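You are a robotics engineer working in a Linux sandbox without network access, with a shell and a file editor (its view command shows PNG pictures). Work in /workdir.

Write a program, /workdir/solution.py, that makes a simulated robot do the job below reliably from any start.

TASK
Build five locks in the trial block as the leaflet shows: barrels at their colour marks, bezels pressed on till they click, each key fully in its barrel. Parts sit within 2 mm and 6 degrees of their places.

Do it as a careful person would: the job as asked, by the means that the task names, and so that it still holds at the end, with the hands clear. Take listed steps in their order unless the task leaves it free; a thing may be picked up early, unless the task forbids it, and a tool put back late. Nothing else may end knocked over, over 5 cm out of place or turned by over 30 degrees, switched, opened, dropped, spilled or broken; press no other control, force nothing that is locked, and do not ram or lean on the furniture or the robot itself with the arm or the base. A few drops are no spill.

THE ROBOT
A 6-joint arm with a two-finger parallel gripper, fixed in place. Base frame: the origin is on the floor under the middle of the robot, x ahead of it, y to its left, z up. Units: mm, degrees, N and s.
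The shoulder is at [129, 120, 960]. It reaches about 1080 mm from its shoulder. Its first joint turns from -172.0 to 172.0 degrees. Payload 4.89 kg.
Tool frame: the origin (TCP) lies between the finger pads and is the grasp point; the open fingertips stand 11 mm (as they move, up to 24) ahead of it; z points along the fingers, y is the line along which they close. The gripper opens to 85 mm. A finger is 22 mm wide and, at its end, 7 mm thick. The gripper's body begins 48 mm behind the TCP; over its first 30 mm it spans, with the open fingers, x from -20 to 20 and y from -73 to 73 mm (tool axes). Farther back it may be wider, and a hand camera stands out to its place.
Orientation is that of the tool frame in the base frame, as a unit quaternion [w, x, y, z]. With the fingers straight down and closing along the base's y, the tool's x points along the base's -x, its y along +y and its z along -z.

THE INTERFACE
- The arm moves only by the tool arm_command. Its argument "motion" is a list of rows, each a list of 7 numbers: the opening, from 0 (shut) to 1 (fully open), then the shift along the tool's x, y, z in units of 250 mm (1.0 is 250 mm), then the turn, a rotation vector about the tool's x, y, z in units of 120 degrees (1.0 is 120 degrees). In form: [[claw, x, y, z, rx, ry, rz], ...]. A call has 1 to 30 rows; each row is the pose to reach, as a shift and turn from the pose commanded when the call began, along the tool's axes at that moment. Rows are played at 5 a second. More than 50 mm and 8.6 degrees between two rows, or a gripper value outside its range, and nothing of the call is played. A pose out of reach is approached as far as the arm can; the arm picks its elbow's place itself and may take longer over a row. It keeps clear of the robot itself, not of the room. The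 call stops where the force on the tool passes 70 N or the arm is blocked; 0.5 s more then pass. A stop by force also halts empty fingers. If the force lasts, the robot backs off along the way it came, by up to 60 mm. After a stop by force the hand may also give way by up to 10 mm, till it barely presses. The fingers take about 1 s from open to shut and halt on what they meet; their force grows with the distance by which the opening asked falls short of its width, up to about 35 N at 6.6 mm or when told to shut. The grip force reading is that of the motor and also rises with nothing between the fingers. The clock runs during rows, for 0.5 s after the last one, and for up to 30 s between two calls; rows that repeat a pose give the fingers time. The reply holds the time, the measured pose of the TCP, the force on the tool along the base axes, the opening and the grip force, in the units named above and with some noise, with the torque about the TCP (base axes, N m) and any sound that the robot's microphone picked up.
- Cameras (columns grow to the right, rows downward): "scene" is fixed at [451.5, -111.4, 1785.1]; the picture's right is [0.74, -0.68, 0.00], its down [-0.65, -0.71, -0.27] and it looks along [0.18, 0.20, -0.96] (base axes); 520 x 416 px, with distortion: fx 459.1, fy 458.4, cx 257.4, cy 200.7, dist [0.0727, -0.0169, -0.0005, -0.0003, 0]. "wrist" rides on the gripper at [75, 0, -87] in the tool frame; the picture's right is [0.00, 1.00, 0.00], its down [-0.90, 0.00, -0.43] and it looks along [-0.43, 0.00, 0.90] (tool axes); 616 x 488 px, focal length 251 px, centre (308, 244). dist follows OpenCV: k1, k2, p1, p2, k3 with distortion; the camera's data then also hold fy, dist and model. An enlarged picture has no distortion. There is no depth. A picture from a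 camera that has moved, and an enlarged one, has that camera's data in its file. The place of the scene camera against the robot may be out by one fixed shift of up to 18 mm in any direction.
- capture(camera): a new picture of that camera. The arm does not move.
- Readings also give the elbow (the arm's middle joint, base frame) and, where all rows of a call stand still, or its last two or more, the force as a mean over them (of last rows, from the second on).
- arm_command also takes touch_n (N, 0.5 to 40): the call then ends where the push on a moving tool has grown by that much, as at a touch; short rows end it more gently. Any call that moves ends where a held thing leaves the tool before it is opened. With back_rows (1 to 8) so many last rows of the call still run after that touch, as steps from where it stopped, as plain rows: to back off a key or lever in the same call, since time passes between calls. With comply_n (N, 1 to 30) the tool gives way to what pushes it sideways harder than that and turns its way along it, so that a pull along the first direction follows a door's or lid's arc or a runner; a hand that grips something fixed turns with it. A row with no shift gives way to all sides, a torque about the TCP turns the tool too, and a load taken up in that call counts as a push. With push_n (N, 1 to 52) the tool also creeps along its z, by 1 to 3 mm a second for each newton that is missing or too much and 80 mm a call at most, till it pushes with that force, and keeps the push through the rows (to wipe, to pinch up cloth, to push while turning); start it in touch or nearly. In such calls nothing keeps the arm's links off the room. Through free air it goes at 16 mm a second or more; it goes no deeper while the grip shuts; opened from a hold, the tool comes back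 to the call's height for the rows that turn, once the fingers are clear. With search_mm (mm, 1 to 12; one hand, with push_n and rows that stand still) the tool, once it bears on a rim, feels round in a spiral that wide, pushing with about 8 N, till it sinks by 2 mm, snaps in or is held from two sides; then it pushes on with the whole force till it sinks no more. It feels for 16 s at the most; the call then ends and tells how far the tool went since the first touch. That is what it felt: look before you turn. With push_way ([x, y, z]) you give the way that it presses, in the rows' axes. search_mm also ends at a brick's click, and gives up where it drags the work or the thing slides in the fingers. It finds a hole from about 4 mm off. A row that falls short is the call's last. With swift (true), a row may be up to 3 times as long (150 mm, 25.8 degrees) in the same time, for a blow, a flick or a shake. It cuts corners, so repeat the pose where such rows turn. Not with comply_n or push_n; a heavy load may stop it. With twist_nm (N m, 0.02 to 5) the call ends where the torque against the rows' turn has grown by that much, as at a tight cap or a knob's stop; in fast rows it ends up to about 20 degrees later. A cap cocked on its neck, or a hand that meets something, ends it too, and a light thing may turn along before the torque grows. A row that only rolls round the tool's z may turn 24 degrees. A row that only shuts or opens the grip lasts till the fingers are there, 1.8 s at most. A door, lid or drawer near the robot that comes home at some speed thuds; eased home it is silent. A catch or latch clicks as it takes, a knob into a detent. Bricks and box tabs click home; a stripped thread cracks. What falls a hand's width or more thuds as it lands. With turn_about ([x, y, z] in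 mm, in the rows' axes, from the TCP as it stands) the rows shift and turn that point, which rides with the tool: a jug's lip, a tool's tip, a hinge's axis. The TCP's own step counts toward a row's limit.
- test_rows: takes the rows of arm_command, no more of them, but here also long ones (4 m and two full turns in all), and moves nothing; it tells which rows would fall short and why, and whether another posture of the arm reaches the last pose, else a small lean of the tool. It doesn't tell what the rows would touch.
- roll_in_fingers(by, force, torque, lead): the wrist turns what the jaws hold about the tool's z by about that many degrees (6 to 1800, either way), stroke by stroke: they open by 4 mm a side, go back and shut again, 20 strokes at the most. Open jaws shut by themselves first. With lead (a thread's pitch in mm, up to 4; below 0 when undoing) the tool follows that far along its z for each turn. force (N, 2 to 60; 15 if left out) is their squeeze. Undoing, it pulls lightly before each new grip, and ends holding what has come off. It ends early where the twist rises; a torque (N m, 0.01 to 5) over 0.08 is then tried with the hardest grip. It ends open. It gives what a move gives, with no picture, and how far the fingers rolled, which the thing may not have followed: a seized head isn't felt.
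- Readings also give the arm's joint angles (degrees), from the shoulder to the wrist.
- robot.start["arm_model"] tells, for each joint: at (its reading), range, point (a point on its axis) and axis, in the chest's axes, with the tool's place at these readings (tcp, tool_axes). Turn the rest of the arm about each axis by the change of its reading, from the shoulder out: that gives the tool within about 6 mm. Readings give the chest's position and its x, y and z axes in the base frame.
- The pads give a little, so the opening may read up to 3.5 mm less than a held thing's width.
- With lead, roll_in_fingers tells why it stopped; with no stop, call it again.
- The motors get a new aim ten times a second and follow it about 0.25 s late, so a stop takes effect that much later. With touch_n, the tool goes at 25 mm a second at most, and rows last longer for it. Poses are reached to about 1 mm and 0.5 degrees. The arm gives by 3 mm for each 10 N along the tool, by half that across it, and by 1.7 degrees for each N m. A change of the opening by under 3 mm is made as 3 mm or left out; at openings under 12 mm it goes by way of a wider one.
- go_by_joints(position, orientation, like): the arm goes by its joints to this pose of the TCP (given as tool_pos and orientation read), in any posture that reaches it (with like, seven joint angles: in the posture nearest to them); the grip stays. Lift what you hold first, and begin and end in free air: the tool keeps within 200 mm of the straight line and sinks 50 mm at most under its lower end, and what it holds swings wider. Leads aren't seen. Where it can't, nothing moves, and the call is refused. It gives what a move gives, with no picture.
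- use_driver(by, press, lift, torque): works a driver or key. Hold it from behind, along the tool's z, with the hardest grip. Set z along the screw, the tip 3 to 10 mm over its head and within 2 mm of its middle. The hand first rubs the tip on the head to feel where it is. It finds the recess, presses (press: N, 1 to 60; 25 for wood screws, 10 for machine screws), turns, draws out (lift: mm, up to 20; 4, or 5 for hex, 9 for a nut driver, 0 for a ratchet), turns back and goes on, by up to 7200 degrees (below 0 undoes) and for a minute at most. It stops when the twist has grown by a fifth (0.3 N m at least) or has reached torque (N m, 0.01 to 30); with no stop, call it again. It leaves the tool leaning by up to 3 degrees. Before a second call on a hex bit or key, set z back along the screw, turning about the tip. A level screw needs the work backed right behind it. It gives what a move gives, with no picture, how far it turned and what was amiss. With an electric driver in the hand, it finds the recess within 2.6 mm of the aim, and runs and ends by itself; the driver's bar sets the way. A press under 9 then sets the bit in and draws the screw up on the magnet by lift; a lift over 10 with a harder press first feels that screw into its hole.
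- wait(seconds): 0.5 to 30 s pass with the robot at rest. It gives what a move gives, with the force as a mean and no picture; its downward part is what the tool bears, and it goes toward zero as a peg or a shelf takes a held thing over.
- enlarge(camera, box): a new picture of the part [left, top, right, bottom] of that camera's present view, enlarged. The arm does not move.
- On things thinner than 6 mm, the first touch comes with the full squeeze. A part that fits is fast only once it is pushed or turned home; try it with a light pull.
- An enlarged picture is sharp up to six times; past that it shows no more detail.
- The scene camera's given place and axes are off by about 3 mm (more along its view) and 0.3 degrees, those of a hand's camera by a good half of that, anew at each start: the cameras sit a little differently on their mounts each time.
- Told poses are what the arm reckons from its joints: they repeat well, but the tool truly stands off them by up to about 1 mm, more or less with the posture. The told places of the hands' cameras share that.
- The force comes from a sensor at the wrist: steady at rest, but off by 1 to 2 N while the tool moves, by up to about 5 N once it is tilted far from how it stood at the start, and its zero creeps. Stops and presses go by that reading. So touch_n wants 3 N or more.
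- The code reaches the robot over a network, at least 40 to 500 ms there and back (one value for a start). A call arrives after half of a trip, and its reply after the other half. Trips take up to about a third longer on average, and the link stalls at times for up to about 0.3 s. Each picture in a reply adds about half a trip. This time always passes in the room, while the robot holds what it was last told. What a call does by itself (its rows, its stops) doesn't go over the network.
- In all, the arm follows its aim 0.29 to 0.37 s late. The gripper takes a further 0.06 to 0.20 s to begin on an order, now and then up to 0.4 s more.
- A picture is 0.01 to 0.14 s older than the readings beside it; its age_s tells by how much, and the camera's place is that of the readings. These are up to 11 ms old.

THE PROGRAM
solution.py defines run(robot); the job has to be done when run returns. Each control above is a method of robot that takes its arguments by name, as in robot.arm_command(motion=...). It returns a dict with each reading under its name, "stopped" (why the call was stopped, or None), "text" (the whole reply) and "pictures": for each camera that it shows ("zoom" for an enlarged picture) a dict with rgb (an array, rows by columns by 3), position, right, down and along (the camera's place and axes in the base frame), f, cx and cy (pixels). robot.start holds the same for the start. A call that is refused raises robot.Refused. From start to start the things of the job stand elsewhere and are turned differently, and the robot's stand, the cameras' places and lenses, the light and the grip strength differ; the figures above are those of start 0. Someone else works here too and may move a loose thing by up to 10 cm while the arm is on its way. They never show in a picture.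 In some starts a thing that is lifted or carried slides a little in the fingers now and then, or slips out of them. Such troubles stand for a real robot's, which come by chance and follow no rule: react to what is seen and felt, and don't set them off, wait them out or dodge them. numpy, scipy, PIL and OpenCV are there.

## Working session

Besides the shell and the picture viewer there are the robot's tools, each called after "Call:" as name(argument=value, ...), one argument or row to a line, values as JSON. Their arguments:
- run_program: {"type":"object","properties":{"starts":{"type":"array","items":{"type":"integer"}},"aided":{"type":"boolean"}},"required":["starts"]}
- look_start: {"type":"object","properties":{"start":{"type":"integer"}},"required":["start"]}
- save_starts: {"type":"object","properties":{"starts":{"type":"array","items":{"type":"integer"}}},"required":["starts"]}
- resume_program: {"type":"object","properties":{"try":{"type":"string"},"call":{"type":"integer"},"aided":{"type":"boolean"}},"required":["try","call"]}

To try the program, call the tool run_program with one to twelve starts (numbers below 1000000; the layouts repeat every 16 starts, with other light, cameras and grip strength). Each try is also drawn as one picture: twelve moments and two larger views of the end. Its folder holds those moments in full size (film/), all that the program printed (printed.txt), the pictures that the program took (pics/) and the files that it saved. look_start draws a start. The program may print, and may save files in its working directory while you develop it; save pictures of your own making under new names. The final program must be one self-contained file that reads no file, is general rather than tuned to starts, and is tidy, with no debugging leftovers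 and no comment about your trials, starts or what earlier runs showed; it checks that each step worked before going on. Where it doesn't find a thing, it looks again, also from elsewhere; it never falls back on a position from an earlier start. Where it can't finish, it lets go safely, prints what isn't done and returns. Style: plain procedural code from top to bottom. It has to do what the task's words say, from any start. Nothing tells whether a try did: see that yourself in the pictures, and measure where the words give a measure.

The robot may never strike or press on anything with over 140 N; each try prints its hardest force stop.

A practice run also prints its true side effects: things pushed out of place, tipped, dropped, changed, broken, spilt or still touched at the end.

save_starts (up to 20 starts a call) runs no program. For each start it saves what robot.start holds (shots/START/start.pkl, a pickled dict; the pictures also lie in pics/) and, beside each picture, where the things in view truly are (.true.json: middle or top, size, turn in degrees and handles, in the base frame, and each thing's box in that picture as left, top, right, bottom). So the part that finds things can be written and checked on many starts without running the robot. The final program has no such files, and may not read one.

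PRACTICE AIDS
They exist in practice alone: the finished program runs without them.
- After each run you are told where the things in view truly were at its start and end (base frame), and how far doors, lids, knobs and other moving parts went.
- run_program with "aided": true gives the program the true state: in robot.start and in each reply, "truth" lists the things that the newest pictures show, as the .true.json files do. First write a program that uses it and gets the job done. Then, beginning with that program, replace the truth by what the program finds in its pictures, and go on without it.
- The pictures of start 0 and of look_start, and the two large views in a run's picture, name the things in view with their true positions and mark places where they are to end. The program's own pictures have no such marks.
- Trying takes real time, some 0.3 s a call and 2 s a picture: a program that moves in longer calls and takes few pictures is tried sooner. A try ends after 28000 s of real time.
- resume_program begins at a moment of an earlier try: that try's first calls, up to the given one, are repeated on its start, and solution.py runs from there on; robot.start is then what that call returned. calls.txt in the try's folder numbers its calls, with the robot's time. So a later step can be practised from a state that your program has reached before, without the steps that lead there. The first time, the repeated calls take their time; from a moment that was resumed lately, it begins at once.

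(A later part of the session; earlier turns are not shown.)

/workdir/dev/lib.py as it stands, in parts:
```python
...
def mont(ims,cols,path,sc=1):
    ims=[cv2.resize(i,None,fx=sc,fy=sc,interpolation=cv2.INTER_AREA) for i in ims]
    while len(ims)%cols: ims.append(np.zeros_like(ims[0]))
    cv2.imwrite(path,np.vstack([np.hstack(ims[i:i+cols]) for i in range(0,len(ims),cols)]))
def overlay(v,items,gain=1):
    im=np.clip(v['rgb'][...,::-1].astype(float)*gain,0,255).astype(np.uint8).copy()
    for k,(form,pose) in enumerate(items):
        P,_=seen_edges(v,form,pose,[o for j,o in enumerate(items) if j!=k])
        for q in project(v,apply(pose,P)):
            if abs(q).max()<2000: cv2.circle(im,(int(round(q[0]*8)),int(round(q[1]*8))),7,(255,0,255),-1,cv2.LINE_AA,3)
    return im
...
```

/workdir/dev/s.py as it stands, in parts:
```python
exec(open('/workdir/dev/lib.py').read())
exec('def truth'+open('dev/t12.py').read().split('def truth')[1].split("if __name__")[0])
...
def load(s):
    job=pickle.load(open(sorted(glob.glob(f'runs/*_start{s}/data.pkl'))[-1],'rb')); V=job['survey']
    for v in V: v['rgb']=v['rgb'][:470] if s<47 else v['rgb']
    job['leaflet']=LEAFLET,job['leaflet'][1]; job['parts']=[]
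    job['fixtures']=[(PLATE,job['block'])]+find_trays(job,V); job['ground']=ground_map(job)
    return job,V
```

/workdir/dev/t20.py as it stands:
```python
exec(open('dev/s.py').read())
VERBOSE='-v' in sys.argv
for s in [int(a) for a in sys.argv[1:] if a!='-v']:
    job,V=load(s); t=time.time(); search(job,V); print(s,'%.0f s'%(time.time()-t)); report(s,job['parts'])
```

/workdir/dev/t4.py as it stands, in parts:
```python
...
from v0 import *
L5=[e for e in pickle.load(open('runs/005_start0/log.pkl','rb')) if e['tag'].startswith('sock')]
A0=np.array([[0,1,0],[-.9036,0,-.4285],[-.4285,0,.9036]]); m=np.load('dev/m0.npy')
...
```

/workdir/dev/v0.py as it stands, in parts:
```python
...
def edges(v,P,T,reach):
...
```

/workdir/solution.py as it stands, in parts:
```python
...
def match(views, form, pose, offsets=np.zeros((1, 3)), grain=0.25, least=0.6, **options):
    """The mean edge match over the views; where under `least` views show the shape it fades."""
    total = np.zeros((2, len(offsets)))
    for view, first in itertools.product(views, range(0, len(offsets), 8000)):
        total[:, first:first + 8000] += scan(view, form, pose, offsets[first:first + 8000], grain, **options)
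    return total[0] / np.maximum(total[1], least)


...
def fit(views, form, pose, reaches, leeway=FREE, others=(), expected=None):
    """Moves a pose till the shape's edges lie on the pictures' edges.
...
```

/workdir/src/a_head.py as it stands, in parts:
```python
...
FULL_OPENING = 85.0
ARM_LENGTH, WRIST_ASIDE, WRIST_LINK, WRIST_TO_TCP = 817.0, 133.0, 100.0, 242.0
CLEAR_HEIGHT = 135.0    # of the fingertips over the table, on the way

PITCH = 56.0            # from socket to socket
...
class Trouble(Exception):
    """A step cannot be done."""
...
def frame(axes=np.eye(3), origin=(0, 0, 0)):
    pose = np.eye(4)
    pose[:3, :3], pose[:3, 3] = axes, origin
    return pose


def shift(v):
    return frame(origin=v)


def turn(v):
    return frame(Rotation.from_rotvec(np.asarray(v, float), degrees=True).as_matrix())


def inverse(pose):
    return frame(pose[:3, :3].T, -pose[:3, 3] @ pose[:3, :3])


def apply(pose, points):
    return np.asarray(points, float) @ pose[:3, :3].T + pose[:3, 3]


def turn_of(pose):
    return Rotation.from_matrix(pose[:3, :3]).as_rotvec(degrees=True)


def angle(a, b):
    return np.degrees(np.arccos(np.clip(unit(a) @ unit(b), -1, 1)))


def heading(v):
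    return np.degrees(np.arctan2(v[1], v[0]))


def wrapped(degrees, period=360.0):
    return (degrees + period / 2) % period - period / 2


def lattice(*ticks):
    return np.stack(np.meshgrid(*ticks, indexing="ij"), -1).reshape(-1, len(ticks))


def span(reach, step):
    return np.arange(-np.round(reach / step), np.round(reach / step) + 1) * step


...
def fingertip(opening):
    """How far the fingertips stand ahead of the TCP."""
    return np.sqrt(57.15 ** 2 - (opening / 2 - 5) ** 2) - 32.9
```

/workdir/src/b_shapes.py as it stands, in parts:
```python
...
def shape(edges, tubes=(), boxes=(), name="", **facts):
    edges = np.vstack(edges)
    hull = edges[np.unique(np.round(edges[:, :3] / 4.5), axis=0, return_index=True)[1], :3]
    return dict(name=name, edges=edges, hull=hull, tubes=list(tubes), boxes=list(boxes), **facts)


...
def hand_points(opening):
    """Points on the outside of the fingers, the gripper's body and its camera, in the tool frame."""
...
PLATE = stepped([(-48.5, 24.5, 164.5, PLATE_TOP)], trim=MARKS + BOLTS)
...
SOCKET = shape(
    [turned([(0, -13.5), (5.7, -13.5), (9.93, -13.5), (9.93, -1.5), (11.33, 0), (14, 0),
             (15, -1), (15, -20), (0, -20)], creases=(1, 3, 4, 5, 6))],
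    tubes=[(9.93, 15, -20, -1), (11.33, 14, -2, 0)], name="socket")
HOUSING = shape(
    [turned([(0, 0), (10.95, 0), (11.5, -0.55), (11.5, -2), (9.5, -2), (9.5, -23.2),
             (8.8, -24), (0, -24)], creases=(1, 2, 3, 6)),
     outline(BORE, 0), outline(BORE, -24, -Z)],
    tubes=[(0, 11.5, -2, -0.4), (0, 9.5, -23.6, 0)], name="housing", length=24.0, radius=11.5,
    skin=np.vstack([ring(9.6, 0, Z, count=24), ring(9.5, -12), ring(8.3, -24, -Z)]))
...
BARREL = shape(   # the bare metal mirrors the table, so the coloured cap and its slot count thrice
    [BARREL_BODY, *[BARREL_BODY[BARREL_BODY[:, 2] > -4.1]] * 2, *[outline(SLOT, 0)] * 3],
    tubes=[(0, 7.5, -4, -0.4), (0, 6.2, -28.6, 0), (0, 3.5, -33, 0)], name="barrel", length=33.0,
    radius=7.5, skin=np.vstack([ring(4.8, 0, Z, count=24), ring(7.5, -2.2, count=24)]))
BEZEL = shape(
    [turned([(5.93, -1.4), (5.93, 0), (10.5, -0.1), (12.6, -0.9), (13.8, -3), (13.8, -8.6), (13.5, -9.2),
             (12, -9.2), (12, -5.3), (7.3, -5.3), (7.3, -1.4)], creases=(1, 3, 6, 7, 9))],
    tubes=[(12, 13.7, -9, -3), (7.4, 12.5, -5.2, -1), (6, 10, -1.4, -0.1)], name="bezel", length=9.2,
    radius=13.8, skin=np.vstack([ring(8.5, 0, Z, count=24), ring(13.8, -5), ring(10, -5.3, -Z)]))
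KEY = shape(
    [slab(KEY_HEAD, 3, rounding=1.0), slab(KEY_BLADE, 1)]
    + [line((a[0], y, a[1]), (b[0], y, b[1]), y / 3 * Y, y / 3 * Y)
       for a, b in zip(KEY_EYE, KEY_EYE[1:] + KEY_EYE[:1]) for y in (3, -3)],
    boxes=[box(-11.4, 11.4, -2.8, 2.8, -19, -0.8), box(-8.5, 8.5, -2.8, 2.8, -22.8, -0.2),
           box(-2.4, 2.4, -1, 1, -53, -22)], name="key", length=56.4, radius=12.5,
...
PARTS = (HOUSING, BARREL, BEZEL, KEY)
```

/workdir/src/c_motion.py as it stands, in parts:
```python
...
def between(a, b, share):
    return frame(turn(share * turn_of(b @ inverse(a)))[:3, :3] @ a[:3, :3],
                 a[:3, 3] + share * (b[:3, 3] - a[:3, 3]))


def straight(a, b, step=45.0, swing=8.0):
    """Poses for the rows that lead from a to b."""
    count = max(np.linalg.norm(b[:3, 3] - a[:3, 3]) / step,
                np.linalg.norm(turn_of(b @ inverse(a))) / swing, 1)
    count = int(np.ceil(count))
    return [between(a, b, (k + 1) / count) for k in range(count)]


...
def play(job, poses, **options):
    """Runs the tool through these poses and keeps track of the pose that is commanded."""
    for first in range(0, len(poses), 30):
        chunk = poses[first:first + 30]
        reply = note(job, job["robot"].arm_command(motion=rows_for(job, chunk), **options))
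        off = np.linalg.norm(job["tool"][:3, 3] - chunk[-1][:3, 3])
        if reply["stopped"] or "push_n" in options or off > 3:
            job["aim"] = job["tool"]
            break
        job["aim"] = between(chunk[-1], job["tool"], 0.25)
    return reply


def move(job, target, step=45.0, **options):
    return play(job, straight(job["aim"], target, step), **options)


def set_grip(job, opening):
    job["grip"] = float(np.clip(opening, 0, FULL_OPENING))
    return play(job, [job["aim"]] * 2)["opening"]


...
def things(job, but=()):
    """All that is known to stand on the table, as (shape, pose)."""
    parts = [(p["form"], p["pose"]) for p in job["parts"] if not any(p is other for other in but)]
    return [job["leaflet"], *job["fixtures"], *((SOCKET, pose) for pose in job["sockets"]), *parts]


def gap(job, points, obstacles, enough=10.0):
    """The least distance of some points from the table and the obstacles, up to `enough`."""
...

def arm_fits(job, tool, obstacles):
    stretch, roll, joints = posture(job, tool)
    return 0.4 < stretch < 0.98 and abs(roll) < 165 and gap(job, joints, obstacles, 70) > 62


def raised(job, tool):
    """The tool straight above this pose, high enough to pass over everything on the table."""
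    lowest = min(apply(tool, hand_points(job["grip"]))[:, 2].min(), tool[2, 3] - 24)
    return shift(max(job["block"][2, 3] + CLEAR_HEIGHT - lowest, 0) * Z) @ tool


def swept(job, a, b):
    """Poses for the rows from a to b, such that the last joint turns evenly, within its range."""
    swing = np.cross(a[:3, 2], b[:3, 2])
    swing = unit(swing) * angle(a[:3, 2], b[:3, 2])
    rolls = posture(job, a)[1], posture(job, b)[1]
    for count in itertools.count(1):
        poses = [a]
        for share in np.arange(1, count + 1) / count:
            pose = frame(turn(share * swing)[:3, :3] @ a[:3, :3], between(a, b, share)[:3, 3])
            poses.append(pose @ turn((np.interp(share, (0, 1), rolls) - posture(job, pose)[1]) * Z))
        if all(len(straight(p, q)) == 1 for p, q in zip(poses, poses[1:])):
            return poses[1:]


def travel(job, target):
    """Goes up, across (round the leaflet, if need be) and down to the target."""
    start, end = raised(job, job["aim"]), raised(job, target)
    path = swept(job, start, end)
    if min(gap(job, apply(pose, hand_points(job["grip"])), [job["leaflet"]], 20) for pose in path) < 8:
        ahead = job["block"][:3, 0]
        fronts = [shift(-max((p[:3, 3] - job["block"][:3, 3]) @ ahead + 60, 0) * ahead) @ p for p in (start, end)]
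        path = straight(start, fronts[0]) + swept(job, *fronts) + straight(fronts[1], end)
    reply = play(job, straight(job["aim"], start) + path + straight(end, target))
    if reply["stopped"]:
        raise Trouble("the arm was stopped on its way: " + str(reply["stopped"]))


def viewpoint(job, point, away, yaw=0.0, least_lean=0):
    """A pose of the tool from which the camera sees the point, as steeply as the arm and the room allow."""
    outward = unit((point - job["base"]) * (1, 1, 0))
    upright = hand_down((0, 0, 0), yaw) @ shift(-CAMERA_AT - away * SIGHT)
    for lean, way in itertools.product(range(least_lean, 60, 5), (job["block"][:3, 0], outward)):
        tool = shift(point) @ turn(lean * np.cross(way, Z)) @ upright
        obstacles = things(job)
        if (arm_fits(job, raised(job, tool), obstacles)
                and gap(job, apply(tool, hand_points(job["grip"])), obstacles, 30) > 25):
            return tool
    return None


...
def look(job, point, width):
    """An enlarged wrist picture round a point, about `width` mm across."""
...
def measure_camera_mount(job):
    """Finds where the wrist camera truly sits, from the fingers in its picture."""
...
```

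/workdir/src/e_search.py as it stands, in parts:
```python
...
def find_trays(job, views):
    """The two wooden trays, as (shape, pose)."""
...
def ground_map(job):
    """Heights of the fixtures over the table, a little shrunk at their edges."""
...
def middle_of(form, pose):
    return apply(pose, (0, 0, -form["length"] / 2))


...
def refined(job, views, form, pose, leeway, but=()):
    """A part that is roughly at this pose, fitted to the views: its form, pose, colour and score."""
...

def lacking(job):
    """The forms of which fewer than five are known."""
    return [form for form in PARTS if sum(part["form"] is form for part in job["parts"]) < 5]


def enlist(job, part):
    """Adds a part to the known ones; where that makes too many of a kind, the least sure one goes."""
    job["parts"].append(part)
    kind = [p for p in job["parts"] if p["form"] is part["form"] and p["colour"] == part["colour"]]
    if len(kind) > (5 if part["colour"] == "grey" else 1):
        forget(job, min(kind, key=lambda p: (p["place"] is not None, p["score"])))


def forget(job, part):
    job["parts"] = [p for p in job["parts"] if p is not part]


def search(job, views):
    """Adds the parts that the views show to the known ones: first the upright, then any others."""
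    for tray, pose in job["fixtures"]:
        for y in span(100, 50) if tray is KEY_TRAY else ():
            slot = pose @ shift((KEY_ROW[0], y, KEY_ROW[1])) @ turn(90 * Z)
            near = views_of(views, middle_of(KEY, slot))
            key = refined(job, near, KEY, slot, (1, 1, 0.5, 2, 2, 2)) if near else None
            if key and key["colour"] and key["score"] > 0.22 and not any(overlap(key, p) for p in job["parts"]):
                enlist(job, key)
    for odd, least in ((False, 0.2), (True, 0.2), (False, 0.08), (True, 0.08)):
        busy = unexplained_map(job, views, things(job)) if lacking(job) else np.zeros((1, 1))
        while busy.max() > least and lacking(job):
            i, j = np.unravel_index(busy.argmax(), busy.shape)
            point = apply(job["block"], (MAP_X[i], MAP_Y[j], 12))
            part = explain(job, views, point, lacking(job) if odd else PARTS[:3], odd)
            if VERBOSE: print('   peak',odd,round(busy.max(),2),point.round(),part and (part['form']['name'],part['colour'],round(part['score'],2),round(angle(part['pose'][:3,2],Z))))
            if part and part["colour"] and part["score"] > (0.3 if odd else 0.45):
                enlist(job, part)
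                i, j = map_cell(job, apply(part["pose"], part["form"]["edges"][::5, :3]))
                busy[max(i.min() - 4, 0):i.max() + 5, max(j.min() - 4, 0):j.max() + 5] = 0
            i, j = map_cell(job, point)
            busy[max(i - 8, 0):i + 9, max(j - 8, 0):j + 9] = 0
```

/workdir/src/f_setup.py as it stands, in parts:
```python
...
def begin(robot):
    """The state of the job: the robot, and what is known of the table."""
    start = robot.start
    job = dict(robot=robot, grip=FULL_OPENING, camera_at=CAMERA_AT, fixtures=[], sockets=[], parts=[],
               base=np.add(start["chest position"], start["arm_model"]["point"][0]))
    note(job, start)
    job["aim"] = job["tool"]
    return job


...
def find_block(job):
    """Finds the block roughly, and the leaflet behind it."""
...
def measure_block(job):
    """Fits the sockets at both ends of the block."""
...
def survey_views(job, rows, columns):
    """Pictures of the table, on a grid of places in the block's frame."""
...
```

```bash
cd /workdir
python - <<'E'
s=open('src/b_shapes.py').read()
s=s.replace('''    hull = edges[np.unique(np.round(edges[:, :3] / 4.5), axis=0, return_index=True)[1], :3]
''','''    points = edges[:, :3]
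    points = points[np.argsort(-np.linalg.norm(points - (points.min(0) + points.max(0)) / 2, axis=1))]
    hull = points[np.unique(np.round(points / 4.5), axis=0, return_index=True)[1]]
''')
s+='''
# How the parts are handled. hold: how far under its top a part is gripped; sinks: how far the
# fingertips may reach past that; width: what lies between the pads; seat: the height of its top
# over the socket's when it is in; travel: how far it goes in; push: the force that seats it.
HOUSING.update(hold=1.2, sinks=(6, 3.5), width=23.0, seat=10.5, travel=13.5, push=8)
BARREL.update(hold=2.3, sinks=(4.5, 3, 0.7), width=15.0, seat=14.5, travel=29.0, push=8)
BEZEL.update(hold=5.3, sinks=(2.2, 1), width=27.6, seat=16.0, travel=7.7, push=35)
KEY.update(hold=8.0, sinks=(8, 4), width=6.0, seat=41.5, travel=29.4, push=12)
'''
open('src/b_shapes.py','w').write(s)

s=open('src/e_search.py').read()
a=s.index('def lacking'); b=s.index('def forget')
s=s[:a]+'''def lacking(job):
    """The forms of which not all five are known."""
    colours = [[part["colour"] for part in job["parts"] if part["form"] is form] for form in PARTS]
    return [form for form, known in zip(PARTS, colours) if max(known.count("grey"), len(set(known))) < 5]


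'''+s[b:]
s=s.replace('enlist(job, key)','job["parts"].append(key)').replace('enlist(job, part)','job["parts"].append(part)')
open('src/e_search.py','w').write(s)

s=open('src/c_motion.py').read()
s=s.replace('''        if reply["stopped"] or "push_n" in options or off > 3:
            job["aim"] = job["tool"]
            break
        job["aim"] = between(chunk[-1], job["tool"], 0.25)
''','''        free = np.linalg.norm(reply["ft_force"]) < 6
        share = 1 if reply["stopped"] or "push_n" in options or (free and off > 1.1) else 0.25 * free
        job["aim"] = between(chunk[-1], job["tool"], share)
        if reply["stopped"]:
            break
''')
a=s.index('def raised'); b=s.index('def swept')
s=s[:a]+'''def moving_points(job):
    """Points on the hand and on what it holds, in the tool frame."""
    if job["held"] is None:
        return hand_points(job["grip"])
    part, in_hand = job["held"]
    return np.vstack([hand_points(part["form"]["width"]), apply(in_hand, part["form"]["hull"])])


def raised(job, tool, height):
    """The tool straight above this pose, with nothing of it lower than `height` over the table."""
    return shift(max(job["block"][2, 3] + height - apply(tool, moving_points(job))[:, 2].min(), 0) * Z) @ tool


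'''+s[b:]
a=s.index('def travel'); b=s.index('def viewpoint')
s=s[:a]+'''def travel(job, target):
    """Goes up, across what stands in between (round the leaflet, if need be) and down to the target."""
    obstacles, points, ahead = things(job), moving_points(job), job["block"][:3, 0]
    for detour, height in itertools.product((False, True), (55, 75, 95, 120, 150)):
        ends = [raised(job, pose, height) for pose in (job["aim"], target)]
        fronts = [shift(-detour * max((p[:3, 3] - job["block"][:3, 3]) @ ahead + 60, 0) * ahead) @ p for p in ends]
        path = straight(ends[0], fronts[0]) * detour + swept(job, *fronts) + straight(fronts[1], ends[1]) * detour
        checks = [between(a, b, share) for a, b in zip(ends[:1] + path, path) for share in (0.5, 1)]
        if all(gap(job, apply(pose, points), obstacles, 15) > 14 for pose in checks):
            break
    up, down = (straight(a, b) + [b] if np.linalg.norm(a - b) > 0.1 else [] for a, b in
                ((job["aim"], ends[0]), (ends[1], target)))
    reply = play(job, up + path + path[-1:] * bool(down) + down[:-1])
    if reply["stopped"] and job["held"] is None:
        raise Trouble("the arm was stopped on its way: " + reply["stopped"])


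'''+s[b:]
s=s.replace('arm_fits(job, raised(job, tool), obstacles)','arm_fits(job, tool, obstacles)')
open('src/c_motion.py','w').write(s)
s=open('src/a_head.py').read()
s=s.replace("CLEAR_HEIGHT = 135.0    # of the fingertips over the table, on the way\n","")
open('src/a_head.py','w').write(s)
s=open('src/f_setup.py').read()
s=s.replace('sockets=[], parts=[],','sockets=[], parts=[], held=None,')
s+='''

def survey(job):
    """Looks over the whole table and lists the trays and the loose parts anew."""
    set_grip(job, FULL_OPENING)
    views = survey_views(job, (-195, -50, 95), span(450, 150))
    job["fixtures"] = [(PLATE, job["block"]), *find_trays(job, views)]
    job["ground"] = ground_map(job)
    job["parts"] = [part for part in job["parts"] if part["place"] is not None]
    search(job, views)
    job["survey"] = views
'''
open('src/f_setup.py','w').write(s)
E
cat > src/g_handle.py <<'E'


# ---------------------------------------------------------------- gripping

def grasp_pose(form, spin, tilt, sink, side):
    """The tool in the part's frame."""
    return (turn(spin * Z) @ shift(-form["hold"] * Z) @ turn((180 + tilt) * Y)
            @ shift((side, 0, sink - fingertip(form["width"]))))


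def seats(job, form, place):
    """The two poses in which a part is right in its place."""
    return [job["sockets"][place] @ shift(form["seat"] * Z) @ turn(yaw * Z) for yaw in (90, -90)]


def awkwardness(tool):
    """Grows with the tool's lean and with its turn away from the robot."""
    return angle(tool[:3, 2], -Z) / 10 + (abs(wrapped(heading(-tool[:3, 0]))) / 90) ** 2


def room(job, tool, form, spare, obstacles):
    """The hand's least distance from the obstacles, shut on a part and open by `spare` more."""
    if not (arm_fits(job, tool, obstacles) and arm_fits(job, shift(70 * Z) @ tool, [])):
        return -1.0
    hand = np.vstack([hand_points(form["width"] + extra) for extra in (0, spare)])
    return gap(job, apply(tool, hand), obstacles, 6)


def release_height(job, tool, form, obstacles):
    """How far short of its seat a part must be let go for the fingers to stay clear."""
    for short in (0, 2, 4, 6, 9, 12, 15, 18):
        if short < form["travel"] - 5 and room(job, shift(short * Z) @ tool, form, 7, obstacles) > 0.9:
            return short
    return None


def plan(job, part, goals):
    """The best grasp that is free both at the part and at one of the goals: (grasp, spare, goal)."""
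    form, obstacles, options = part["form"], things(job, [part]), []
    lean = angle(part["pose"][:3, 2], Z)
    spins = (0, 180) if form is KEY else np.arange(0, 360, 10) + heading(inverse(part["pose"])[:3, 2]) * (lean > 5)
    for spin, tilt in itertools.product(spins, span(60, 10)):
        for (k, sink), side in itertools.product(enumerate(form["sinks"]), (0, -6, 6)):
            grasp = grasp_pose(form, spin, tilt, sink, side)
            tool = part["pose"] @ grasp
            if tool[2, 2] < -0.45 and abs(tool[2, 1]) < 0.5:
                cost = awkwardness(tool) + 6 * abs(tool[2, 1]) + k + abs(side) / 4
                options += [(cost + 1.5 * awkwardness(goal @ grasp), grasp, goal) for goal in goals(grasp)]
    best = None
    for cost, grasp, goal in sorted(options, key=lambda option: option[0]):
        if best is not None and cost > best[0]:
            break
        tool = part["pose"] @ grasp
        if room(job, tool, form, 6, obstacles) > 0.9 and release_height(job, goal @ grasp, form, obstacles) is not None:
            spare = 12 if room(job, tool, form, 14, obstacles) > 1.3 else 7
            hand = apply(tool, hand_points(form["width"] + spare))
            cost += 0.5 * (6 - gap(job, hand[hand[:, 2] > hand[:, 2].min() + 2.5], obstacles, 6)) + (spare < 12)
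            if best is None or cost < best[0]:
                best = cost, grasp, spare, goal
    return best and best[1:]


def descend(job, target, force, step=2.5):
    """Goes down slowly till the target or a touch; tells how far short it ended."""
    move(job, target, step, touch_n=force)
    return job["tool"][2, 3] - target[2, 3]


def pick(job, part, grasp, spare, views):
    """Grips a part and lifts it; tells whether it is in the hand."""
    form = part["form"]
    job["grip"] = form["width"] + spare
    travel(job, shift(45 * Z) @ part["pose"] @ grasp)
    views = views + [look(job, middle_of(form, part["pose"]), 75)]
    seen = refined(job, views, form, part["pose"], (1, 1, 0.5, 1, 1, 5), [part])
    log("pregrasp", form, seen["pose"], views, part["pose"], seen["score"])
    tool = shift(seen["pose"][:3, 3] - part["pose"][:3, 3]) @ part["pose"] @ grasp
    part["pose"] = seen["pose"]
    move(job, shift(14 * Z) @ tool)
    short = descend(job, tool, 5)
    set_grip(job, 0)
    log("grip", short, job["reply"]["opening"], job["reply"]["ft_force"])
    job["held"] = part, inverse(job["tool"]) @ part["pose"]
    forget(job, part)
    return True


def held_pose(job, view):
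    """Where the held part sits in the hand, by a picture, and how well that fits."""
    part, in_hand = job["held"]
    form, axes = part["form"], view["tool"][:3, :3]
    stiffness = np.kron(np.eye(2), axes) @ np.diag(1 / np.square([2, 0.5, 1, 1.5, 6, 5])) @ np.kron(np.eye(2), axes.T)
    pose = view["tool"] @ shift(-in_hand[1, 3] * Y * (abs(in_hand[1, 2]) < 0.2)) @ in_hand
    pose = fit([view], form, pose, (1.5, 1, 0.7, 0.5, 0.35, 0.25), stiffness)
    return inverse(view["tool"]) @ pose, match([view], form, pose)[0]


def put(job, goal, under):
    part, in_hand = job["held"]
    form = part["form"]
    hover = shift((form["travel"] + 20) * Z) @ goal
    travel(job, hover @ inverse(in_hand))
    view = look(job, apply(hover, (0, 0, -form["length"] / 2 - 10)), 85)
    now, score = held_pose(job, view)
    log("held", form, view["tool"] @ now, [view], view["tool"] @ in_hand, score)
    seen = fit([view], under[0], under[1], (1.2, 0.8, 0.5, 0.35, 0.25), (0.8, 0.8, 0.3, 0.01, 0.01, 3), [(form, view["tool"] @ now)])
    log("target", under[0], seen, [view], under[1], match([view], under[0], seen, others=[(form, view["tool"] @ now)])[0])
    goal = shift((seen[:3, 3] - under[1][:3, 3]) * (1, 1, 0)) @ goal
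    tool = goal @ inverse(now)
    short = release_height(job, tool, form, things(job))
    move(job, shift((form["travel"] + 3) * Z) @ tool)
    left = descend(job, shift((short or -3) * Z) @ tool, form["push"], 2) + (short or -3)
    log("down", short, left, job["reply"]["ft_force"], job["reply"]["stopped"], job["reply"].get("sound"), (job["tool"] - tool)[:3, 3])
    return tool


def let_go(job):
    part, in_hand = job["held"]
    set_grip(job, part["form"]["width"] + 8)
    job["held"] = None
    move(job, shift(40 * Z) @ job["aim"])
E
cat > dev/log.py <<'E'


import pickle,time
VERBOSE=False
LOG=[]
np.set_printoptions(precision=2,suppress=True,linewidth=170)
def log(tag,*a):
    if a and isinstance(a[0],dict) and 'edges' in a[0]:
        form,pose,views,before,score=a[:5]
        d=inverse(before)@pose
        print(f"{len(LOG):3} {tag} {form['name']} at",pose[:3,3].round(1),'d',(pose-before)[:3,3],'turn',turn_of(d).round(1),'tilt %.1f yaw %.1f score %.2f'%(angle(pose[:3,2],Z),wrapped(heading(pose[:3,0]),180),score),*a[5:])
        LOG.append((tag,form['name'],pose,[dict(v,fields={}) for v in views],before,score))
    else: print('   ',tag,*[round(float(v),2) if isinstance(v,float) else v for v in a])
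def dump(job):
    pickle.dump(LOG,open('log.pkl','wb'))
    for k in ('survey','sock'):
        for v in job.get(k,[]): v['fields']={}
    job['high']['fields']={}
    pickle.dump({k:v for k,v in job.items() if k not in('robot','reply')},open('data.pkl','wb'))
E
cat > dev/main_x1.py <<'E'

def one(job,form,place,spin=0):
    colour=job['colours'][place] if form in (BARREL,KEY) else 'grey'
    part=min((p for p in job['parts'] if p['form'] is form and p['colour']==colour and p['place'] is None),key=lambda p:np.linalg.norm(p['pose'][:3,3]-job['block'][:3,3]))
    c=middle_of(form,part['pose']); travel(job,viewpoint(job,c,200)); views=[look(job,c,120)]
    s=refined(job,views,form,part['pose'],(2,2,.5,.5,.5,10),[part]); log('look',form,s['pose'],views,part['pose'],s['score']); part['pose']=s['pose']
    goals=[g@turn(spin*Z) for g in seats(job,form,place)]
    t=time.time(); grasp,spare,goal=plan(job,part,lambda g:goals); log('plan',time.time()-t,spare,heading(-(part['pose']@grasp)[:3,0]),heading(-(goal@grasp)[:3,0]),grasp[:3,3])
    pick(job,part,grasp,spare,views)
    below=[p for p in job['parts'] if p['place']==place and p['form'] is (BARREL if form is KEY else HOUSING)]
    under=(below[0]['form'],below[0]['pose']) if below else (SOCKET,job['sockets'][place])
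    tool=put(job,goal,under)
    print(job['reply']['text'][-300:])
    let_go(job)
    views=[look(job,goal[:3,3],70)]
    g=lattice([0],[0],span(10,.3)); sc=match(views,form,goal,g,others=things(job)[1:]); p=shift(g[sc.argmax()])@goal
    s=refined(job,views,form,p,(.4,.4,3,1,1,10)); log('seated',form,s['pose'],views,goal,s['score'])
    s['place']=place; job['parts'].append(s)
def run(robot):
    job=begin(robot)
    try:
        find_block(job); measure_camera_mount(job); set_grip(job,85); measure_block(job); survey(job)
        print(job['block'][:3,3],[(p['form']['name'],round(p['score'],2)) for p in job['parts']])
        one(job,HOUSING,1); one(job,HOUSING,3); one(job,BARREL,1); one(job,BARREL,3,60); one(job,BEZEL,1); one(job,KEY,1)
    finally: dump(job)
E
cat > dev/show.py <<'E'
exec(open('/workdir/dev/lib.py').read())
L=pickle.load(open(sys.argv[1]+'/log.pkl','rb')); F={f['name']:f for f in (*PARTS,SOCKET)}
ims=[]; sc=float(sys.argv[2]); cols=int(sys.argv[3])
for k in (map(int,sys.argv[4:]) if sys.argv[4:] else range(len(L))):
    tag,name,pose,views,before,score=L[k]; v=views[-1]; v['rgb']=np.uint8(255*(v['rgb']/255.)**.75)
    im=overlay(v,[(F[name],pose)]); cv2.putText(im,f'{k} {tag} {score:.2f}',(5,25),0,.9,(0,255,255),2); ims.append(im)
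mont(ims,cols,'/workdir/pics/a.png',sc)
E
cat src/*.py dev/log.py dev/main_x1.py > solution.py; python -c "exec(open('solution.py').read())"
```

```text
(no output)
```

Call:
run_program(
  starts=[36],
)

```text
start 36: the program ran to its end; ended at 246 s after 136 calls; force stops 0; side effects: none; picture: runs/013_start36/film.png
truly, at the start (base frame, mm): lock housing middle [561.0, 9.0, 752.0], turned 66.0 degrees; red barrel middle [578.0, -88.0, 756.0], turned 128.0 degrees; lock housing middle [551.0, -210.0, 752.0], turned 153.0 degrees; yellow barrel middle [630.0, 231.0, 756.0], turned 129.0 degrees; lock housing middle [775.0, 72.0, 752.0], turned -110.0 degrees; green barrel middle [664.0, -119.0, 764.0], turned 76.0 degrees; lock housing middle [700.0, 216.0, 752.0], turned -159.0 degrees; blue barrel middle [635.0, 5.0, 764.0], turned -90.0 degrees; lock housing middle [585.0, -132.0, 752.0], turned 18.0 degrees; white barrel middle [692.0, 170.0, 756.0], turned 61.0 degrees; chrome bezel middle [697.0, -165.0, 745.0], turned -165.0 degrees; red trial key middle [699.0, -333.0, 776.0], turned -95.0 degrees; chrome bezel middle [622.0, -302.0, 753.0], turned -122.0 degrees; yellow trial key middle [691.0, -433.0, 776.0], turned -95.0 degrees; chrome bezel middle [562.0, -355.0, 745.0], turned -170.0 degrees; green trial key middle [703.0, -283.0, 776.0], turned -95.0 degrees
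truly, at the end (base frame, mm): lock housing middle [561.0, 9.0, 752.0], turned 66.0 degrees; red barrel middle [578.0, -88.0, 756.0], turned 128.0 degrees; lock housing middle [551.0, -210.0, 752.0], turned 153.0 degrees; yellow barrel middle [815.0, -104.0, 771.0], turned 149.0 degrees; lock housing middle [815.0, -104.0, 771.0], turned -90.0 degrees; green barrel middle [664.0, -119.0, 764.0], turned 76.0 degrees; lock housing middle [700.0, 216.0, 752.0], turned -159.0 degrees; blue barrel middle [815.0, -216.0, 771.0], turned -91.0 degrees; white barrel middle [692.0, 170.0, 756.0], turned 61.0 degrees; chrome bezel middle [814.0, -216.0, 785.0], turned -82.0 degrees; red trial key middle [699.0, -333.0, 776.0], turned -95.0 degrees; chrome bezel middle [622.0, -302.0, 753.0], turned -122.0 degrees; yellow trial key middle [691.0, -433.0, 776.0], turned -95.0 degrees; chrome bezel middle [562.0, -355.0, 745.0], turned -170.0 degrees; green trial key middle [703.0, -283.0, 776.0], turned -95.0 degrees; chrome bezel middle [625.0, -377.0, 753.0], turned -95.0 degrees
0.1] None None [ 0.27 -0.22  1.86]
 [-0.11, -0.14, 0.01]
opening: 14.4
grip_force: 36.3
joint angles: [-18.3, 47.0, 0.0, 73.7, 121.1, 89.2, -28.2]
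elbow: [358.1, -91.1, 1250.2]
joints allow a turn about the tool's z of: [200.0, -140.0]
chest position: [-0.2, -0.0, 960.0]
chest axes: [[1.0, 0.0, 0.0], [0.0, 1.0, 0.0], [0.0, 0.0, 1.0]]
 19 seated barrel at [ 815.8 -103.4  785.6] d [ 0.67 -0.06 -2.62] turn [ 1.7 -1.4 -0.5] tilt 2.2 yaw -30.4 score 0.88
 20 look bezel at [ 696.9 -164.5  749.8] d [-0.04  0.11 -0.45] turn [-0.1 -0.2 -2. ] tilt 0.1 yaw 4.8 score 0.69
    plan 0.46 12 -55.17 30.07 [-0.    0.   16.07]
 21 pregrasp bezel at [ 696.6 -165.2  750.2] d [-0.37 -0.68  0.44] turn [ 0.6 -0.2 -0.5] tilt 0.6 yaw 4.3 score 0.63
    grip 0.02 25.2 [-0.5, 0.6, 2.1]
 22 held bezel at [ 815.5 -216.1  817.3] d [-0.08 -0.65  0.17] turn [0.3 0.5 0. ] tilt 0.5 yaw 90.0 score 0.56
 23 target housing at [ 815.3 -215.4  782.4] d [-0.45  0.38 -0.06] turn [-0.   0.   0.9] tilt 0.1 yaw -88.6 score 0.52
    down 0 1.4 [-1.5, 1.7, 7.2] None None [ 0.24 -0.04  1.4 ]
, 0.02]
opening: 25.2
grip_force: 37.1
joint angles: [-25.9, 49.7, 0.0, 68.8, 119.6, 89.5, -56.0]
elbow: [355.1, -135.1, 1235.0]
joints allow a turn about the tool's z of: [230.0, -110.0]
chest position: [-0.4, 0.1, 960.0]
chest axes: [[1.0, 0.0, 0.0002], [0.0, 1.0, -0.0001], [-0.0002, 0.0001, 1.0]]
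 24 seated bezel at [ 815.3 -214.7  790.5] d [-0.02  0.68  0.84] turn [ 0.2 -0.  -1.1] tilt 0.2 yaw 89.0 score 0.81
 25 look key at [ 706.9 -233.6  804.8] d [ 0.32 -0.09  0.  ] turn [ 0.6 -0.   0. ] tilt 1.4 yaw 85.3 score 0.65
    plan 0.04 12 85.32 -89.93 [-0.    0.    8.21]
 26 pregrasp key at [ 706.9 -233.6  804.6] d [ 0.   -0.02 -0.16] turn [ 0.1 -0.  -0.1] tilt 1.4 yaw 85.2 score 0.66
    grip 0.25 6.1 [0.7, 0.8, 0.6]
 27 held key at [ 814.8 -215.3  864.4] d [-0.68  0.51 -0.05] turn [ 0.5 -0.4  0.3] tilt 0.8 yaw -89.8 score 0.56
 28 target barrel at [ 815.9 -215.9  785.6] d [-0.33 -0.1   0.04] turn [ 0.  -0.  -0.1] tilt 2.5 yaw 87.8 score 0.15
    down 0 -0.3 [-0.3, -0.2, 4.8] None None [-0.09 -0.56 -0.3 ]
ning: 6.1
grip_force: 35.3
joint angles: [-25.9, 49.4, 0.0, 66.4, 115.4, 89.7, 64.1]
elbow: [352.7, -135.0, 1236.9]
joints allow a turn about the tool's z of: [110.0, -240.0]
chest position: [-0.3, -0.0, 960.0]
chest axes: [[1.0, 0.0, 0.0001], [0.0, 1.0, -0.0001], [-0.0001, 0.0001, 1.0]]
heard: snap
 29 seated key at [ 814.7 -215.4  815.6] d [-0.58 -0.02  0.47] turn [ 0.1  0.  -0.1] tilt 0.1 yaw 90.0 score 0.87
```

```bash
cd /workdir && grep -v "^joint\|^chest\|^elbow\|^opening\|^grip_f" runs/013_start36/printed.txt | head -52 | cut -c1-200; python dev/show.py runs/013_start36 0.42 6
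```

```text
[ 815.25 -159.39  739.68] [('key', np.float64(0.59)), ('key', np.float64(0.52)), ('key', np.float64(0.59)), ('key', np.float64(0.6)), ('key', np.float64(0.6)), ('bezel', np.float64(0.64)), ('bezel', n
  0 look housing at [ 585.1 -131.9  763.6] d [ 0.06 -0.57 -0.63] turn [ 0.3  0.5 -0.1] tilt 1.2 yaw 17.4 score 0.88
    plan 0.23 12 -42.61 30.07 [-0.    0.   16.68]
  1 pregrasp housing at [ 585.2 -132.1  764.4] d [ 0.09 -0.21  0.86] turn [ 1.1  0.2 -0.3] tilt 2.1 yaw 17.1 score 0.75
    grip 0.4 22.0 [-0.2, 0.2, -0.3]
  2 held housing at [ 815.4 -214.7  816.4] d [ 0.43  0.4  -0.61] turn [-0.8 -0.4  9.5] tilt 0.7 yaw -80.4 score 0.75
  3 target socket at [ 814.9 -215.6  773.6] d [-0.42 -0.21 -0.06] turn [-0.   0.   0.2] tilt 0.0 yaw 0.3 score 0.78
    down 0 -1.29 [-0.4, 0.9, 3.5] None None [ 0.32 -0.55 -1.29]
, 0.01, 0.02]
  4 seated housing at [ 815.8 -215.8  782.5] d [ 0.44 -0.37 -1.69] turn [0.  0.1 0.3] tilt 0.1 yaw -89.6 score 0.85
  5 look housing at [774.7  72.1 763.7] d [-0.11 -0.54 -0.59] turn [-0.8 -0.1  0.1] tilt 1.0 yaw 69.9 score 0.78
    plan 0.23 12 -10.13 10.07 [ 0.   -0.   16.68]
  6 pregrasp housing at [774.7  71.7 764.4] d [-0.01 -0.43  0.72] turn [ 0.2 -0.1 -0.3] tilt 0.9 yaw 69.6 score 0.72
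    grip 0.12 22.3 [0.3, 0.6, -0.4]
  7 held housing at [ 815.9 -102.7  817.7] d [ 0.27  1.08 -0.61] turn [-0.3  0.2  0.1] tilt 0.3 yaw -90.0 score 0.69
  8 target socket at [ 815.3 -103.8  773.7] d [ 0.12 -0.45 -0.  ] turn [-0.   0.  -0.4] tilt 0.0 yaw -0.3 score 0.83
    down 0 -1.49 [0.1, 0.9, 2.2] None None [-0.04  0.44 -1.49]
, -0.01, 0.06]
  9 seated housing at [ 815.4 -103.6  782.1] d [ 0.25 -0.22 -2.05] turn [ 0.1 -0.2 -0.7] tilt 0.2 yaw 89.4 score 0.81
 10 look barrel at [635.1   5.4 781.2] d [ 0.33 -0.08 -0.72] turn [-0.3 -0.  -0.6] tilt 0.1 yaw -90.0 score 0.97
    plan 0.34 12 0.01 0.07 [ 0.   0.  17.4]
 11 pregrasp barrel at [635.1   5.3 781.1] d [-0.01 -0.15 -0.07] turn [ 0.8  0.8 -0.4] tilt 1.0 yaw 89.7 score 0.86
    grip -0.02 14.8 [-0.2, 0.6, 0.3]
 12 held barrel at [ 817.8 -215.6  834. ] d [ 2.39  0.11 -2.85] turn [ 1.1  0.1 -0.2] tilt 0.9 yaw 89.7 score 0.74
 13 target housing at [ 815.8 -216.   782.4] d [ 0.03 -0.21 -0.09] turn [ 0. -0. -0.] tilt 0.1 yaw -89.6 score 0.75
    down 0 -0.95 [2.8, 0.7, 3.9] None None [ 0.62 -0.13 -0.95]
 [-0.13, -0.1, 0.04]
 14 seated barrel at [ 816.2 -215.8  785.6] d [ 0.92 -0.39 -2.58] turn [ 2.4  0.3 -2.2] tilt 2.5 yaw 87.9 score 0.80
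 15 look barrel at [629.8 231.5 772.8] d [-0.02 -0.06 -0.65] turn [-0.3  0.1 -0. ] tilt 0.1 yaw -50.9 score 0.96
    plan 0.66 12 -10.88 10.07 [ 0.   0.  17.4]
 16 pregrasp barrel at [629.8 231.5 772.4] d [ 0.03 -0.03 -0.36] turn [ 0.1  0.8 -0.3] tilt 0.9 yaw -51.2 score 0.81
    grip 0.09 14.8 [-0.5, 0.4, 0.3]
 17 held barrel at [ 815.3 -104.   836.4] d [ 0.87 -0.07 -0.4 ] turn [ 0.9 -1.   0.4] tilt 1.5 yaw -29.8 score 0.65
 18 target housing at [ 815.5 -103.5  782.1] d [ 0.11  0.06 -0.06] turn [ 0. -0. -0.] tilt 0.2 yaw 89.3 score 0.70
    down 2 1.86 [-1.0, 0.6, -0.1] None None [ 0.27 -0.22  1.86]
 [-0.11, -0.14, 0.01]
 19 seated barrel at [ 815.8 -103.4  785.6] d [ 0.67 -0.06 -2.62] turn [ 1.7 -1.4 -0.5] tilt 2.2 yaw -30.4 score 0.88
 20 look bezel at [ 696.9 -164.5  749.8] d [-0.04  0.11 -0.45] turn [-0.1 -0.2 -2. ] tilt 0.1 yaw 4.8 score 0.69
    plan 0.46 12 -55.17 30.07 [-0.    0.   16.07]
 21 pregrasp bezel at [ 696.6 -165.2  750.2] d [-0.37 -0.68  0.44] turn [ 0.6 -0.2 -0.5] tilt 0.6 yaw 4.3 score 0.63
    grip 0.02 25.2 [-0.5, 0.6, 2.1]
 22 held bezel at [ 815.5 -216.1  817.3] d [-0.08 -0.65  0.17] turn [0.3 0.5 0. ] tilt 0.5 yaw 90.0 score 0.56
 23 target housing at [ 815.3 -215.4  782.4] d [-0.45  0.38 -0.06] turn [-0.   0.   0.9] tilt 0.1 yaw -88.6 score 0.52
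    down 0 1.4 [-1.5, 1.7, 7.2] None None [ 0.24 -0.04  1.4 ]
, 0.02]
 24 seated bezel at [ 815.3 -214.7  790.5] d [-0.02  0.68  0.84] turn [ 0.2 -0.  -1.1] tilt 0.2 yaw 89.0 score 0.81
 25 look key at [ 706.9 -233.6  804.8] d [ 0.32 -0.09  0.  ] turn [ 0.6 -0.   0. ] tilt 1.4 yaw 85.3 score 0.65
    plan 0.04 12 85.32 -89.93 [-0.    0.    8.21]
 26 pregrasp key at [ 706.9 -233.6  804.6] d [ 0.   -0.02 -0.16] turn [ 0.1 -0.  -0.1] tilt 1.4 yaw 85.2 score 0.66
    grip 0.25 6.1 [0.7, 0.8, 0.6]
 27 held key at [ 814.8 -215.3  864.4] d [-0.68  0.51 -0.05] turn [ 0.5 -0.4  0.3] tilt 0.8 yaw -89.8 score 0.56
 28 target barrel at [ 815.9 -215.9  785.6] d [-0.33 -0.1   0.04] turn [ 0.  -0.  -0.1] tilt 2.5 yaw 87.8 score 0.15
```

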